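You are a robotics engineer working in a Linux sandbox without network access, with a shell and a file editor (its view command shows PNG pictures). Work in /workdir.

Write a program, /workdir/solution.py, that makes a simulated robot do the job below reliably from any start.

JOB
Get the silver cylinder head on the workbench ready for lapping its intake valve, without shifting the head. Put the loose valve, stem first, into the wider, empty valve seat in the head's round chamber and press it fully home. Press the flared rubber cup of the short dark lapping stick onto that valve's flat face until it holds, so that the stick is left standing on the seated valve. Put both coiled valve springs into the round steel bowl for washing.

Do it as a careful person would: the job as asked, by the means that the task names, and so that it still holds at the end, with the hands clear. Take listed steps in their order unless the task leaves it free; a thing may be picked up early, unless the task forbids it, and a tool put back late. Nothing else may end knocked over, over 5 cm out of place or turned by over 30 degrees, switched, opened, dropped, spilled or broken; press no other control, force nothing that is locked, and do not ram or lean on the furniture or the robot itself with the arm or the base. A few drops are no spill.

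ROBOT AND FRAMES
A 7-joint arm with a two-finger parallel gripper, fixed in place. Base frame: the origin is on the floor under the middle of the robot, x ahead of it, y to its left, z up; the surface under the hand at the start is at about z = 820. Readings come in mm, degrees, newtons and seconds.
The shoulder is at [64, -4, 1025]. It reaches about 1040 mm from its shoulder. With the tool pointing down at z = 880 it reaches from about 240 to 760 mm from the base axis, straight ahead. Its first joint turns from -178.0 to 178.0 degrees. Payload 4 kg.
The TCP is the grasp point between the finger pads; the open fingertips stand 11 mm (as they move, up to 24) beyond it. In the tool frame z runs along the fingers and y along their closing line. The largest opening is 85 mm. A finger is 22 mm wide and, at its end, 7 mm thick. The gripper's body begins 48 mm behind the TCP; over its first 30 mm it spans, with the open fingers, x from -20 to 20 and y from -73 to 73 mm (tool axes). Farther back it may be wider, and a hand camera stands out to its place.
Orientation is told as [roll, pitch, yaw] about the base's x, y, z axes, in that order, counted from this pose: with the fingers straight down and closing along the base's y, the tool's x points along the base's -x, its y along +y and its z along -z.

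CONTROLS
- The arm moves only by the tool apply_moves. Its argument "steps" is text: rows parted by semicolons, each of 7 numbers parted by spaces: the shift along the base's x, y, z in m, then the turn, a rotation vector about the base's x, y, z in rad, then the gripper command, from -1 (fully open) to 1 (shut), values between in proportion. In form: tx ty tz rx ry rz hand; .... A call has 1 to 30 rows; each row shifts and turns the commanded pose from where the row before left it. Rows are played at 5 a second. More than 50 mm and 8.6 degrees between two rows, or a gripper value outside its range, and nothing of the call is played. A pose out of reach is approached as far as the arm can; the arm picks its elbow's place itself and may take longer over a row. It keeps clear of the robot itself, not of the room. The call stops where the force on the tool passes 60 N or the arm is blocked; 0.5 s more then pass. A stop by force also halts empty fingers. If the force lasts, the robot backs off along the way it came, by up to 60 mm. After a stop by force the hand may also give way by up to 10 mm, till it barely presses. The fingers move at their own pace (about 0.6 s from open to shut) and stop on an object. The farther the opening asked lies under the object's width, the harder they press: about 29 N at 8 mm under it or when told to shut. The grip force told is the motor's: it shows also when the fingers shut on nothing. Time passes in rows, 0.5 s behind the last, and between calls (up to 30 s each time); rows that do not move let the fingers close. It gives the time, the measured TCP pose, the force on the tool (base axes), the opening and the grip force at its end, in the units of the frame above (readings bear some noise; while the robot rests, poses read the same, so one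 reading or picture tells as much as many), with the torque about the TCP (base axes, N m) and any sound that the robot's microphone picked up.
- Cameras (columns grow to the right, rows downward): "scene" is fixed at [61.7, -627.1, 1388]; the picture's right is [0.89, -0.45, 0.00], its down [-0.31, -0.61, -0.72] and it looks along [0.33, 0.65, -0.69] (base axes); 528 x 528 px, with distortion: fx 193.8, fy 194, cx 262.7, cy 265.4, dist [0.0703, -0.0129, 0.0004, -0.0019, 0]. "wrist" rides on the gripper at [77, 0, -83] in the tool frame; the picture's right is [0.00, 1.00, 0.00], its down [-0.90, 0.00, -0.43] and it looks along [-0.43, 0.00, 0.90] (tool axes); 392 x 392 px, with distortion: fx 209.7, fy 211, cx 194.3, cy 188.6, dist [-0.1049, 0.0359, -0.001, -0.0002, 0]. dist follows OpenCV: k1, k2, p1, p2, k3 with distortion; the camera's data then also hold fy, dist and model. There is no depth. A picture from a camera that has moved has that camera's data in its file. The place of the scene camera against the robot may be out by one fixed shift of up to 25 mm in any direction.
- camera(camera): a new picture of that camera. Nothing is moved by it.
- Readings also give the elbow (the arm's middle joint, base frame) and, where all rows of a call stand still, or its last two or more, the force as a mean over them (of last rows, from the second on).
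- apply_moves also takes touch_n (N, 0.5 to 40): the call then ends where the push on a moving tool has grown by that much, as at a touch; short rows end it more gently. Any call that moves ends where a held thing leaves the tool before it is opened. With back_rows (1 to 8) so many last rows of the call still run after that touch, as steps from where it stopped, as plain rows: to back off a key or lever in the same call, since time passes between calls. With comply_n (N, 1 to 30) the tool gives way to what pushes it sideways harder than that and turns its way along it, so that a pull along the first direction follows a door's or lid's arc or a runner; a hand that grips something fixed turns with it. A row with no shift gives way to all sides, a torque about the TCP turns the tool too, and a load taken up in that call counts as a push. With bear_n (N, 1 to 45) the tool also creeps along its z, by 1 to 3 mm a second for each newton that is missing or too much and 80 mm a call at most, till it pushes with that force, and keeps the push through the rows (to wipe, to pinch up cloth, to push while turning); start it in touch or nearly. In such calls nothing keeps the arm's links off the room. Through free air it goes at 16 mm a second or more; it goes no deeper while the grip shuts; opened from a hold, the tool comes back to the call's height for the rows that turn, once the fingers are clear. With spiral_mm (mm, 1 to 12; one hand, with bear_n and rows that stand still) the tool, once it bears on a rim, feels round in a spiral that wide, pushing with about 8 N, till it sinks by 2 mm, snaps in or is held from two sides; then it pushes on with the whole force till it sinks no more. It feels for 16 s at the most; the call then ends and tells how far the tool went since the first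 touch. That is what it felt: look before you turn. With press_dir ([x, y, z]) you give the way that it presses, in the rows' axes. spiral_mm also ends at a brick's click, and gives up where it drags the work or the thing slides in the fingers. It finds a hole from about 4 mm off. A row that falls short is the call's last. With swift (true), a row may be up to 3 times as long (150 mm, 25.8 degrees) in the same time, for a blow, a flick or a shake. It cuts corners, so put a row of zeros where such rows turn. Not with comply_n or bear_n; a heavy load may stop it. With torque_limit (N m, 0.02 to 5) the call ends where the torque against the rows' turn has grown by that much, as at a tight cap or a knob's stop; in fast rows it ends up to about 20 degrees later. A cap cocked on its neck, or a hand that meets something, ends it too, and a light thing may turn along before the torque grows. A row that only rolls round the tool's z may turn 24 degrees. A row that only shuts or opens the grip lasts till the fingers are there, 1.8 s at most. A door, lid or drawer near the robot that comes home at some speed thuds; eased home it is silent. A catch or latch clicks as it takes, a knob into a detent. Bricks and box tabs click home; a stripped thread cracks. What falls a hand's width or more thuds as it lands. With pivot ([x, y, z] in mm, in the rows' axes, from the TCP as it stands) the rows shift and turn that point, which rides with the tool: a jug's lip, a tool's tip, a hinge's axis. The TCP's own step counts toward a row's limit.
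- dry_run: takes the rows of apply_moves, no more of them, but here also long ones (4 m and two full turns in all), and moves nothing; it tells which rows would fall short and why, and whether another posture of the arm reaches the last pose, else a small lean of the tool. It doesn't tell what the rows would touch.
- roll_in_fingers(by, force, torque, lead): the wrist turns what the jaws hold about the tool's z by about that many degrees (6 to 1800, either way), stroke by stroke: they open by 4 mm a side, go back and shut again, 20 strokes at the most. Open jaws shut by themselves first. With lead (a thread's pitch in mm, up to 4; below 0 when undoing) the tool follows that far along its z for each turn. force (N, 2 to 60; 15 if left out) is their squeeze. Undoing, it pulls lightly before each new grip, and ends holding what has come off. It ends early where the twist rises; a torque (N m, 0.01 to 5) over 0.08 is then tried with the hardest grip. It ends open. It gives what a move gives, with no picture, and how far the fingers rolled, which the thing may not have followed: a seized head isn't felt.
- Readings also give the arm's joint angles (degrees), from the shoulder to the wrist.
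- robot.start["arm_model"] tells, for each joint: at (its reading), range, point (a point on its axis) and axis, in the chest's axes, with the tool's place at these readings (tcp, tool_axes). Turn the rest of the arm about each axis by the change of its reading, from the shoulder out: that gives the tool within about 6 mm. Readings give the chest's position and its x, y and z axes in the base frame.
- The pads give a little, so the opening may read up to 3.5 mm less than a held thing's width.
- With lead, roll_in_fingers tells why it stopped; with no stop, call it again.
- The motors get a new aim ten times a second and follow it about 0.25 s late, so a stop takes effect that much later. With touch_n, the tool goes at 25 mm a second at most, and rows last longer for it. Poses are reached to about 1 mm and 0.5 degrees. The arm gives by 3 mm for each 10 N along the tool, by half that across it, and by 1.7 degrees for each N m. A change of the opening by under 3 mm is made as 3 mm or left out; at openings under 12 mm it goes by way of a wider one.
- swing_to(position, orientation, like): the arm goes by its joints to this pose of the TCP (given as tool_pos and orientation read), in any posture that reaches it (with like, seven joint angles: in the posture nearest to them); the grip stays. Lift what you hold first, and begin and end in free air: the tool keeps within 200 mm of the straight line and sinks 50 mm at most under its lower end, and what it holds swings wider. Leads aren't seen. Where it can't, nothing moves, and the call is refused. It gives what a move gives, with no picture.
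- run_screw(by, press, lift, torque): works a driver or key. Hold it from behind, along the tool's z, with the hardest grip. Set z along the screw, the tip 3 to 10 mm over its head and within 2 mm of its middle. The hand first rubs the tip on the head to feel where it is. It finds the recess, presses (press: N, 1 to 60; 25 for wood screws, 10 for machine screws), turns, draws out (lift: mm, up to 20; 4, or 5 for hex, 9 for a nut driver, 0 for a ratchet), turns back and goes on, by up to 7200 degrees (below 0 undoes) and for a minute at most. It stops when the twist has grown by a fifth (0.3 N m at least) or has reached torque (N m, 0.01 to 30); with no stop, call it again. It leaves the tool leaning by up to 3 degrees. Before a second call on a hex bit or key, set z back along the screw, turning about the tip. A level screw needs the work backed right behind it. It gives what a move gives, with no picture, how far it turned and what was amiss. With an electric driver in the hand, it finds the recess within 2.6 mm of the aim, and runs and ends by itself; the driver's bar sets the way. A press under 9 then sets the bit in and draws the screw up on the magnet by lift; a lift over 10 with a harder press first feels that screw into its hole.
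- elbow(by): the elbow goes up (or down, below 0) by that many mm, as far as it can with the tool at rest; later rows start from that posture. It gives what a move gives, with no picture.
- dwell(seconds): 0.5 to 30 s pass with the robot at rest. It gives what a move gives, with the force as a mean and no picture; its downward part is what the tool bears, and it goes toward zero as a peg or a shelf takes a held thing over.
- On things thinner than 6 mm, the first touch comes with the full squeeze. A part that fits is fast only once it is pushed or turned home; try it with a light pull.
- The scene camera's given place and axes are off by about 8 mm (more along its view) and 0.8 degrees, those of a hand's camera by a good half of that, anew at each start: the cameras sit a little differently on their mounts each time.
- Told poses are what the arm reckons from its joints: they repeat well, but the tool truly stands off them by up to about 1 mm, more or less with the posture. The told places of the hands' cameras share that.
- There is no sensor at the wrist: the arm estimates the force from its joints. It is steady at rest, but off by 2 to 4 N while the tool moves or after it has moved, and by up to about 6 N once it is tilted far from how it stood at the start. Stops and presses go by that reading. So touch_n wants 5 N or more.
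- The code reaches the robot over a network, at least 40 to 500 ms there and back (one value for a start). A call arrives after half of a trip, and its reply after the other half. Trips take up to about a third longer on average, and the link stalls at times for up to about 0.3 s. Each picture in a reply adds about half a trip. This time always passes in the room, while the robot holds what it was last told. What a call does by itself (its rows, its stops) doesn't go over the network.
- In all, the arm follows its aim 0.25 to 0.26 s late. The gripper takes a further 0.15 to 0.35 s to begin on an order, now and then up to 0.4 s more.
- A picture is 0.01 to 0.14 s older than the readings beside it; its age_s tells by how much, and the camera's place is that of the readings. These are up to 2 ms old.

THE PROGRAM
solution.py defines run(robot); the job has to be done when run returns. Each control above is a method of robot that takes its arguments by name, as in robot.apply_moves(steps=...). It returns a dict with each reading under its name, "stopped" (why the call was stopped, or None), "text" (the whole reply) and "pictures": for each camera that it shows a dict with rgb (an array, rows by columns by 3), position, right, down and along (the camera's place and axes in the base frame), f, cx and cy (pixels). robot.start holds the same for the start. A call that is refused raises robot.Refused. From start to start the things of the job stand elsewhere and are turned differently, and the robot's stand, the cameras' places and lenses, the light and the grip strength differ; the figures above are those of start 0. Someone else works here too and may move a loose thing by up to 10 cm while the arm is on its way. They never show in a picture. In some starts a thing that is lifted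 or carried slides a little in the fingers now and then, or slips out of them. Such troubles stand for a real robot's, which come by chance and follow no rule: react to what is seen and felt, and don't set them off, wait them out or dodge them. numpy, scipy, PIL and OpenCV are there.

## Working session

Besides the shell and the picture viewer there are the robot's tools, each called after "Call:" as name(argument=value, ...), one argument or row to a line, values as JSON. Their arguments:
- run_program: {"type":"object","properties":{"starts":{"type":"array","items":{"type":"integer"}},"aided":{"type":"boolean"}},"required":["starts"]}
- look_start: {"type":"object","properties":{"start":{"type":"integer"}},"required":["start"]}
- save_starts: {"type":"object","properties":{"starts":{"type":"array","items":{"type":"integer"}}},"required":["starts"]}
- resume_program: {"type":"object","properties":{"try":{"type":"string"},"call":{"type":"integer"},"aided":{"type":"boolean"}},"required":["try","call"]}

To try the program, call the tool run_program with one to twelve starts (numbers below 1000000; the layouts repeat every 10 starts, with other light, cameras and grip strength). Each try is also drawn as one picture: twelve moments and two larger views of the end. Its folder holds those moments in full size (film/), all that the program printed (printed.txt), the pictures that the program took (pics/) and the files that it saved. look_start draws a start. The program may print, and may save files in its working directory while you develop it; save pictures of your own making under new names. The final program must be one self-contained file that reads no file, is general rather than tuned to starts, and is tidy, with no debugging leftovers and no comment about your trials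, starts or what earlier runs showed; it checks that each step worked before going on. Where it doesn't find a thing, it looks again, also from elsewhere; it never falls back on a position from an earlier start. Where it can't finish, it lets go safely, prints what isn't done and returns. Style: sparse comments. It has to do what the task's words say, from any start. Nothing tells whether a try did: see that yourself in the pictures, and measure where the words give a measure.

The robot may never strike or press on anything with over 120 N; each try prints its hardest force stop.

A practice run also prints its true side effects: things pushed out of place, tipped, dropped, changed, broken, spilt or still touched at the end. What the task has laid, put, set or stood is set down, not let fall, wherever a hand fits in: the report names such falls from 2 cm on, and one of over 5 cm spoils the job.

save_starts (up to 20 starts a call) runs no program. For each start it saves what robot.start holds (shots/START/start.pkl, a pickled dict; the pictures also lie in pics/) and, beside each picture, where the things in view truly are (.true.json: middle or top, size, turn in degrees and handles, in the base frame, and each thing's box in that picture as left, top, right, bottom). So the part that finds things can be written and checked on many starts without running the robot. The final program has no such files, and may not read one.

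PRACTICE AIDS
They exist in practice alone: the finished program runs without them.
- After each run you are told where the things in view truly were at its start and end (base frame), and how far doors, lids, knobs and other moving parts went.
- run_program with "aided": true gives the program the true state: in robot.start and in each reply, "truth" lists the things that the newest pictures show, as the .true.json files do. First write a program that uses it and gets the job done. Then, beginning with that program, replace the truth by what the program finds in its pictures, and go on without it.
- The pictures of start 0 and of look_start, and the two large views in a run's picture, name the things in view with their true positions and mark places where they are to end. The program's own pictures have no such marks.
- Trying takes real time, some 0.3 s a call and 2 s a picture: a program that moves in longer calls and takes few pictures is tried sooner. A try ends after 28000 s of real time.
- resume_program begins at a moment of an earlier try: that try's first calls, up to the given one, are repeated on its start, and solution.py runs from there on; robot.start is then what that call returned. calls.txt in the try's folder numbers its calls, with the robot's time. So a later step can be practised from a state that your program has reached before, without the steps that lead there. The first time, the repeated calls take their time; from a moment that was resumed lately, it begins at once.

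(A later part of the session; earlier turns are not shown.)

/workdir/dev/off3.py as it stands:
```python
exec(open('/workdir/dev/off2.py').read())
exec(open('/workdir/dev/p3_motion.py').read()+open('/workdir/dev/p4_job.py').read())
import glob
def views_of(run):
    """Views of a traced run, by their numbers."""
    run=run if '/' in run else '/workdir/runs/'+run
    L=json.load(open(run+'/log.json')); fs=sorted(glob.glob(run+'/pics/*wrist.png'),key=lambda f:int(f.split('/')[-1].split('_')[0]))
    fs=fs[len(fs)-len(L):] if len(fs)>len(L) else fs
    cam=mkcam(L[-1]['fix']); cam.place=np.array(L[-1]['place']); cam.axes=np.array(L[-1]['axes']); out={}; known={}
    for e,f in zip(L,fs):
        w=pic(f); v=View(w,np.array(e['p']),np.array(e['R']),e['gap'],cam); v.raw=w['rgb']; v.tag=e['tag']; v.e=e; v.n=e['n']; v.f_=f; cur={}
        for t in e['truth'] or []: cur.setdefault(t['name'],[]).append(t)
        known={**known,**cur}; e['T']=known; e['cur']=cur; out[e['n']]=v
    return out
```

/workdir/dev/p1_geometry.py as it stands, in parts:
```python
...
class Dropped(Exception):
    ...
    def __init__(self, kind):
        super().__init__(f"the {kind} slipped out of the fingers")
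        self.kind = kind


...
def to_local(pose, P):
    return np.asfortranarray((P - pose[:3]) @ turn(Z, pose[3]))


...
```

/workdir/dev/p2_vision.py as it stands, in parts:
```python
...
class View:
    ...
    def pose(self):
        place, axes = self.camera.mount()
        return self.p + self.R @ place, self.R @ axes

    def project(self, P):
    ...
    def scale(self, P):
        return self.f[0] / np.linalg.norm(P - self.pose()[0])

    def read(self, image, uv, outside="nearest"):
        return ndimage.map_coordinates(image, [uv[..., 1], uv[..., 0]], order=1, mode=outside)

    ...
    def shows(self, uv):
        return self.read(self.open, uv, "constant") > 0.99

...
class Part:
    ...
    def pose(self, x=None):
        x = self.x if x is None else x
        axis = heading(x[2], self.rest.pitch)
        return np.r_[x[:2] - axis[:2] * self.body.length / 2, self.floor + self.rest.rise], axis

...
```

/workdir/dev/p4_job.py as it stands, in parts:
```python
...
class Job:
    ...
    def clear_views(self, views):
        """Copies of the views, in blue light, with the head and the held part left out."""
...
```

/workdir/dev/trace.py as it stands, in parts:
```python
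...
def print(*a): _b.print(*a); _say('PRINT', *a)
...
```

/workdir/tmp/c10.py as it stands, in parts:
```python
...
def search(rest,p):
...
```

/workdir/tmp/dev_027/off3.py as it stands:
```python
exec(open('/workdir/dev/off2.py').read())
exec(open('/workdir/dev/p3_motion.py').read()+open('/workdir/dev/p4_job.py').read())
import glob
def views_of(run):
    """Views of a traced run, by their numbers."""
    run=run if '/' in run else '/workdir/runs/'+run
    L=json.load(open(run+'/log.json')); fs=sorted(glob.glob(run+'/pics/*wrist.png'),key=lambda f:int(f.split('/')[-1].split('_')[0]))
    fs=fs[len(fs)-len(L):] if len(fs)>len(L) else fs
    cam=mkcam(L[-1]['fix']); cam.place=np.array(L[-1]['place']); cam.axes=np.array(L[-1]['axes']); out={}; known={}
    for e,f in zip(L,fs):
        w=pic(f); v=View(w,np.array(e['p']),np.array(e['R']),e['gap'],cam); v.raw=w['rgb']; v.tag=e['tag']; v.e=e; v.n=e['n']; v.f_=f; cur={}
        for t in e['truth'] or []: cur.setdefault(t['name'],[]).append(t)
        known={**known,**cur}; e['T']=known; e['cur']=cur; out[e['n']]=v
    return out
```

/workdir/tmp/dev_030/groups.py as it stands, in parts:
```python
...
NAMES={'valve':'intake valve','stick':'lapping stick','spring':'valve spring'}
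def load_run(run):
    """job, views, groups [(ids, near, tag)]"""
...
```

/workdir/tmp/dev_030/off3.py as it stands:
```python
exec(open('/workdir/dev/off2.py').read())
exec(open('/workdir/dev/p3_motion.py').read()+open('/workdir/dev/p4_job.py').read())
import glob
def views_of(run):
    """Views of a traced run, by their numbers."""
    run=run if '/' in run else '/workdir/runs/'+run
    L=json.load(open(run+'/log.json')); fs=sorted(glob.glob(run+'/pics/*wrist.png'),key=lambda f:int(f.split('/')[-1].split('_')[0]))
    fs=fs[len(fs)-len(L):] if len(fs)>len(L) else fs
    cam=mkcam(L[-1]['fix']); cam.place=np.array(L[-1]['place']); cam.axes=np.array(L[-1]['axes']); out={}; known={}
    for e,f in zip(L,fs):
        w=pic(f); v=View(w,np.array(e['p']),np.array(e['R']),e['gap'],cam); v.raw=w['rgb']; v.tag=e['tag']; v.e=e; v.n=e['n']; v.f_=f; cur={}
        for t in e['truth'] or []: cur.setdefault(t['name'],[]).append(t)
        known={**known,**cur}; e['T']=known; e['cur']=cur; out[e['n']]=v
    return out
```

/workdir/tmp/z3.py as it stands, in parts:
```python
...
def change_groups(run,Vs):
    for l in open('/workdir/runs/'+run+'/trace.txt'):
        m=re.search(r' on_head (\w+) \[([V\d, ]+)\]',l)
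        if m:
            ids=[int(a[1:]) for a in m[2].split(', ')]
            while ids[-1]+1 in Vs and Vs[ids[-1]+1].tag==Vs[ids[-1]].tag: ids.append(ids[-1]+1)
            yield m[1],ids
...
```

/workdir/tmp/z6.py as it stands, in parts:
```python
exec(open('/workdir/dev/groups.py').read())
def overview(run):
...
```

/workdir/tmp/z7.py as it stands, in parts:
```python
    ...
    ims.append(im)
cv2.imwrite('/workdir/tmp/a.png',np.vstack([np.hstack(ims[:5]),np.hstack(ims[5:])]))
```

```bash
cd /workdir; cat > dev/story.py <<'E'
import sys,re,glob
# story.py batch start [max lines]: the trouble in a traced run, in short
for s in sys.argv[2].split(','):
  for d in glob.glob('/workdir/runs/%s_start%s'%(sys.argv[1],s)):
    print('==',s); on=False; n=0; seen=set()
    for l in open(d+'/trace.txt'):
        if 'FORCED' in l or 'PRINT' in l: on=True
        if not on or not re.search(r'!!|PRINT|put_aside|  nudge|  grasp <|set_down|HOLD|FORCED|on_head -> \[<|way_out <[^>]*> -> \[ *-?[1-9]|grasp -> False|= inspect -> \[\]',l): continue
        if 'heard: snap' in l or 'slipped out' in l: continue
        l=re.sub(r'\s+',' ',l.strip()); l=re.sub(r'(\d+)\.\d\d?(?=[ ,\]])(?![^\[]*err)',r'\1',l) if 'grasp <' not in l else l
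        l=l.replace('= inspect -> []','-').replace('stops so far','')[:130]
        if l.endswith(' -'): print('-',end=' '); continue
        print(l); n+=1
        if n>=int(sys.argv[3]): break
E
python3 dev/story.py 032 230,231,234,239,241 14 | grep -v "line_up\|All done\|cpu"; python3 dev/story.py 032 232,233,235,237,243 24
```

```text
== 230
159.9 grasp <valve/L-8 [ 578.5 -447.4 828.7 30. ] 0.24 err[ 1.5 -0.4 0.7]>
182 HOLD s 0 True roll 0.00
195 FORCED DROP valve [ 426 -353 854]
221.3 grasp <valve/L-8 [ 465.2 -328.9 828.7 38.5] 0.30 err[ 1.2 -0.9 0.7]>
244 HOLD s 0 True roll 0.00
362.2 grasp <stick/S [ 701.4 -380. 854.2 0. ] 0.34 err[ 1.4 -0. 1.2]>
380 HOLD s 10 True roll 0.00
385 !! [625, -323, 960] [0, -0, -0] 0 [stopped in row 8: the held thing left the tool; the commanded pose is now the measured one]
403.0 grasp <stick/L2 [ 645.3 -337.2 828.6 -57.7] 0.29 err[1.3 0.8 0.6]>
428 HOLD s 8 False roll 0.00
430 put_aside
439 set_down [ 382 -342 846] R(133,0.1) 27.30
461.4 grasp <stick/L2 [ 401.1 -360.5 828.6 -47.7] 0.27 err[ 1.1 -0.5 0.6]>
482 HOLD s 8 True roll 0.00
== 231
142 FORCED DROP valve [629 215. 921]
182.3 grasp <valve/L-8 [647.7 315.8 826.6 79.3] 0.10 err[ 0.7 0.8 -1.4]>
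190.2 grasp <valve/L-8 [647.7 315.8 826.6 79.3] 0.10 err[ 0.7 0.8 -1.4]>
190 nudge <valve/L-8 [647.7 315.8 826.6 79.3] 0.10 err[ 0 0 -1]>
225.8 grasp <valve/L-8 [666.8 290.4 826.6 38.6] 0.21 err[-0.2 0.4 -0.4]>
244 HOLD s 43 False roll 0.00
247 put_aside
255 set_down [568 122 843] R(-166,-0.1) 19.80
278.2 grasp <valve/L-8 [559.6 120.3 826.6 14.1] 0.16 err[ 0.6 1.3 -0.4]>
297 HOLD s 0 True roll 0.00
463.7 grasp <stick/S [764.7 298.1 852.2 0. ] 0.32 err[ 0.7 1.1 -0.8]>
490 HOLD s 10 True roll 0.00
502 FORCED DROP stick [578 407 923]
522.9 grasp <stick/L2 [628.7 390.2 826.6 162.9] 0.32 err[ 0.7 0.2 -1.4]>
== 234
143 FORCED DROP valve [ 581 -310. 856]
169.5 grasp <valve/L-8 [ 599.3 -270.3 827.6 50.3] 0.14 err[ 0.3 -0.3 0.6]>
188 HOLD s 0 True roll 0.00
298.2 grasp <stick/S [ 700.6 -329.5 853.1 0. ] 0.34 err[0.6 0.5 0.1]>
315 HOLD s 10 True roll 0.00
327 FORCED DROP stick [ 601 -278 904]
343.4 grasp <stick/S [ 597.6 -278.3 853.1 0. ] 0.15 err[-0.4 0.7 0.1]>
361 HOLD s 10 True roll 0.00
== 239
146 FORCED DROP valve [545 424 852. ]
175.2 grasp <valve/L-8 [586.2 394.8 827.3 -36.4] 0.31 err[ 0.2 0.8 -0.7]>
206 HOLD s 0 True roll 0.00
324.6 grasp <stick/S [764.3 297.4 852.9 0. ] 0.42 err[ 0.3 0.4 -0.1]>
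345 HOLD s 10 True roll 0.00
356 FORCED DROP stick [650 303 928]
377.5 grasp <stick/L2 [657.1 325.7 827.2 -56.8] 0.40 err[ 1.1 0.7 -0.8]>
404 HOLD s 43 False roll -12.00
406 put_aside
418 set_down [450 146 849] R(144,39.9) 22.90
444.9 grasp <stick/L2 [440.7 160.1 827.2 -35.9] 0.28 err[0.7 1.1 0.2]>
463 HOLD s 8 True roll 0.00
== 241
122.8 grasp <valve/L-8 [692.3 203.2 827.6 9.6] 0.26 err[ 0.3 0.2 -0.4]>
139 HOLD s 0 True roll 0.00
148 FORCED DROP valve [562 180. 938]
180.5 grasp <valve/L-8 [ 577.2 93.9 827.6 -116.5] 0.32 err[ 0.2 -0.1 -0.4]>
198 HOLD s 0 True roll 0.00
202 !! [585, 152, 944] [-1, 0, -0] 0 [stopped in row 5: the held thing left the tool; the commanded pose is now the measured one]
239.1 grasp <valve/L-8 [574.6 75.6 827.6 -99.8] 0.29 err[ 0.6 -0.4 -0.4]>
257 HOLD s 0 True roll 0.00
347.0 grasp <stick/S [763.7 297.1 853.2 0. ] 0.39 err[-0.3 0.1 0.2]>
364 HOLD s 10 True roll 0.00
372 FORCED DROP stick [635 284 941]
392.9 grasp <stick/L2 [700.3 276.8 827.5 173.5] 0.33 err[ 0.3 0.8 -0.5]>
411 HOLD s 8 False roll 0.00
413 put_aside
== 232
124 FORCED DROP valve [554 139 949]
160.4 grasp <valve/L-8 [543.8 37. 827.4 -96.2] 0.27 err[-0.2 0. -0.6]>
179 HOLD s 0 True roll 0.00
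274.7 grasp <stick/S [763. 296.9 853. 0. ] 0.40 err[-1. -0.1 -0. ]>
297 HOLD s 10 True roll 0.00
303 !! [647, 311, 1000] [0, -0, 1] 0 [heard: thud, stopped in row 18: the held thing left the tool; the commanded pose is now the 
321.2 grasp <stick/L2 [624. 335.6 827.3 -36. ] 0.34 err[-1. 0.6 -0.7]>
328.1 grasp <stick/L2 [624. 335.6 827.3 -36. ] 0.34 err[-1. 0.6 -0.7]>
328 nudge <stick/L2 [624. 335.6 827.3 -36. ] 0.34 err[-1. 0 -0]>
- - - - 472.5 grasp <stick/L2 [580.5 366. 827.3 -26. ] 0.20 err[-0.5 -0. 0.3]>
480.5 grasp <stick/L2 [580.5 366. 827.3 -26. ] 0.20 err[-0.5 -0. 0.3]>
480 nudge <stick/L2 [580.5 366. 827.3 -26. ] 0.20 err[-0 -0. 0]>
480 PRINT stand_stick: no clear way there
- - - - 607.7 grasp <stick/L2 [580.1 366.2 827.3 -26.3] 0.18 err[-0.9 0.2 0.3]>
614.9 grasp <stick/L2 [580.1 366.2 827.3 -26.3] 0.18 err[-0.9 0.2 0.3]>
614 nudge <stick/L2 [580.1 366.2 827.3 -26.3] 0.18 err[-0 0 0]>
614 PRINT stand_stick: no clear way there
- - - - - - - - - - 907 PRINT stand_stick: the stick is not to be found
- - 1009.7 grasp <stick/L2 [580.3 365.9 827.3 -26. ] 0.17 err[-0.7 -0.1 0.3]>
1016.4 grasp <stick/L2 [580.3 365.9 827.3 -26. ] 0.17 err[-0.7 -0.1 0.3]>
1016 nudge <stick/L2 [580.3 365.9 827.3 -26. ] 0.17 err[-0 -0 0]>
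1016 PRINT stand_stick: no clear way there
1018 PRINT Not done: standing the stick on the valve
1018 PRINT cpu 182 pics 119 elbow 1110 roll 156.80
== 233
149 FORCED DROP valve [610 199 939]
- - - - - - - - - - - - 528 PRINT seat_valve: the valve is not to be found
- - - - - - - 817 PRINT seat_valve: the valve is not to be found
- - - - - - - 1091 PRINT GAVE UP (picture limit)
1091 PRINT cpu 171 pics 131 elbow 1179 roll 158.70
== 235
128 FORCED DROP valve [ 551 -253 945]
166.3 grasp <valve/L-8 [ 448.4 -253.3 826.8 -179.8] 0.11 err[ 0.4 -0.3 -1.2]>
198 HOLD s 43 False roll 0.00
200 put_aside
204 !! [489, -175, 958] [0, -2, 0] 0 [stopped in row 10: the held thing left the tool; the commanded pose is now the measured one]
228.3 grasp <valve/L-8 [ 441.8 -203.8 826.8 34.4] 0.25 err[ 0.8 -0.8 -1.2]>
253 HOLD s 0 True roll 0.00
253 = way_out <valve/L-8 [ 442.3 -203.4 826.8 35.2] 0.08 err[ 1 -0 -1]> -> [-38 22 3. ]
351.7 grasp <stick/S [ 699.9 -330.6 852.4 0. ] 0.42 err[-0.1 -0.6 -0.6]>
366 HOLD s 10 True roll 0.00
378 FORCED DROP stick [ 624. -247 942]
394.0 grasp <stick/L2 [ 566.9 -259.7 826.7 12.4] 0.32 err[-1.1 0.3 -1.3]>
402.9 grasp <stick/L2 [ 566.9 -259.7 826.7 12.4] 0.32 err[-1.1 0.3 -1.3]>
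402 nudge <stick/L2 [ 566.9 -259.7 826.7 12.4] 0.32 err[-1 0 -1]>
- - - - - - - - - - - - - 759 PRINT stand_stick: the stick is not to be found
- - - - - - - - - - - - 1104 PRINT stand_stick: the stick is not to be found
- 1133 PRINT GAVE UP (picture limit)
1133 PRINT cpu 178 pics 131 elbow 1065 roll 174.20
== 237
128 FORCED DROP valve [ 414 -246 892]
- - - - - - - - - - 451 PRINT seat_valve: the valve is not to be found
- - 564.0 grasp <valve/L-8 [ 477. -314.1 827.1 -67.4] 0.00 err[ 1. 0.9 -0.9]>
573.8 grasp <valve/L-8 [ 477. -314.1 827.1 -67.4] 0.00 err[ 1. 0.9 -0.9]>
573 nudge <valve/L-8 [ 477. -314.1 827.1 -67.4] 0.00 err[ 1. 0 -0]>
606.7 grasp <valve/L-8 [ 444.9 -287.5 827.1 -108.4] 0.23 err[ 0.9 -0.5 0.1]>
638 HOLD s 43 False roll 0.00
638 = way_out <valve/L-8 [ 445. -287.6 827.1 -108.2] -0.08 err[ 1. -0 0]> -> [-45. 0. 3.]
641 put_aside
652 set_down [693 81 846] R(-172,11.9) 19.70
673.3 grasp <valve/L-8 [680.9 79.2 827.1 8. ] 0.18 err[0.9 0.2 0.1]>
689 HOLD s 0 True roll 0.00
691 !! [640, 73, 893] [0, -2, 0] 0 [mean force: [-0, -2, 0], stopped in row 8: the held thing left the tool; the commanded pose is
712.9 grasp <valve/L-8 [672.3 77.4 827.1 7.3] 0.21 err[ 0.3 0.4 -0.9]>
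730 HOLD s 0 True roll 0.00
839.7 grasp <stick/S [ 701.1 -379.2 852.7 0. ] 0.27 err[ 1.1 0.8 -0.3]>
862 HOLD s 10 True roll 0.00
874 FORCED DROP stick [ 620 -327 903. ]
895.2 grasp <stick/S [ 622.8 -323.8 852.7 0. ] 0.22 err[ 0.8 1.2 -0.3]>
917 HOLD s 10 True roll 0.00
955 PRINT All done.
955 PRINT cpu 128 pics 100 elbow 1135 roll 166.80
== 243
131 FORCED DROP valve [507 179 917]
- - - - - - - - - 417 PRINT seat_valve: the valve is not to be found
- - - - - - - - 692 PRINT seat_valve: the valve is not to be found
- - - - - 916 PRINT seat_valve: the valve is not to be found
945 PRINT GAVE UP (picture limit)
945 PRINT cpu 169 pics 131 elbow 1191 roll 157.70
```

```bash
cd /workdir; cat > dev/zoom.py <<'E'
exec(open('/workdir/dev/groups.py').read())
import sys
# zoom.py run:kind:after_t ...  crops around the true place of a part in later views, with what clear_views hides tinted
rows=[]
for a in sys.argv[1:]:
    run,kind,t0=a.split(':'); job,Vs,g=load_run(run); L=[v for v in Vs.values() if v.e['t']>float(t0)]
    job.bench.head=np.array(L[0].e['head']); ts=[v.e['cur'][NAMES[kind]][0] for v in L if NAMES[kind] in v.e['cur']]
    print(run,len(ts),ts and (ts[0]['centre'],ts[0]['tilt'],to_local(job.bench.head,np.array(ts[0]['centre'])).round()))
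    c=np.array(ts[0]['centre']); ims=[]; poses=[]
    for v in L:
        uv=v.project(c)
        if not v.shows(uv[None])[0] or any(np.linalg.norm(v.pose()[0]-q)<60 for q in poses): continue
        poses.append(v.pose()[0]); w=job.clear_views([v])[0]; im=np.asarray(v.raw)[...,::-1].astype(np.float32); im=np.clip(im*1.3,0,255); im[...,2]+=40*(w.open<0.5)
        k=int(130*v.scale(c)); im=cv2.resize(cv2.getRectSubPix(np.clip(im,0,255).astype(np.uint8),(k,k),tuple(map(float,uv))),(190,190),interpolation=cv2.INTER_CUBIC)
        cv2.putText(im,'V%d'%v.n,(3,14),0,0.5,(0,255,255),1); ims.append(im)
    rows.append(np.hstack((ims+[np.zeros((190,190,3),np.uint8)]*8)[:8]))
cv2.imwrite('/workdir/tmp/a.png',np.vstack(rows))
E
python3 dev/zoom.py 032_start233:valve:160 032_start235:stick:420 032_start237:valve:135 032_start243:valve:140 032_start232:stick:345
```

```text
032_start233 116 ([642.0, 287.0, 828.0], 81, array([ 34., -70., -83.]))
032_start235 74 ([511.0, -242.0, 827.0], 92, array([-13., -61., -83.]))
032_start237 85 ([476.0, -315.0, 828.0], 81, array([-48., -85., -82.]))
032_start243 116 ([512.0, 202.0, 853.0], 17, array([-117.,  -38.,  -57.]))
032_start232 68 ([581.0, 366.0, 827.0], 92, array([ 97.,  28., -83.]))
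```

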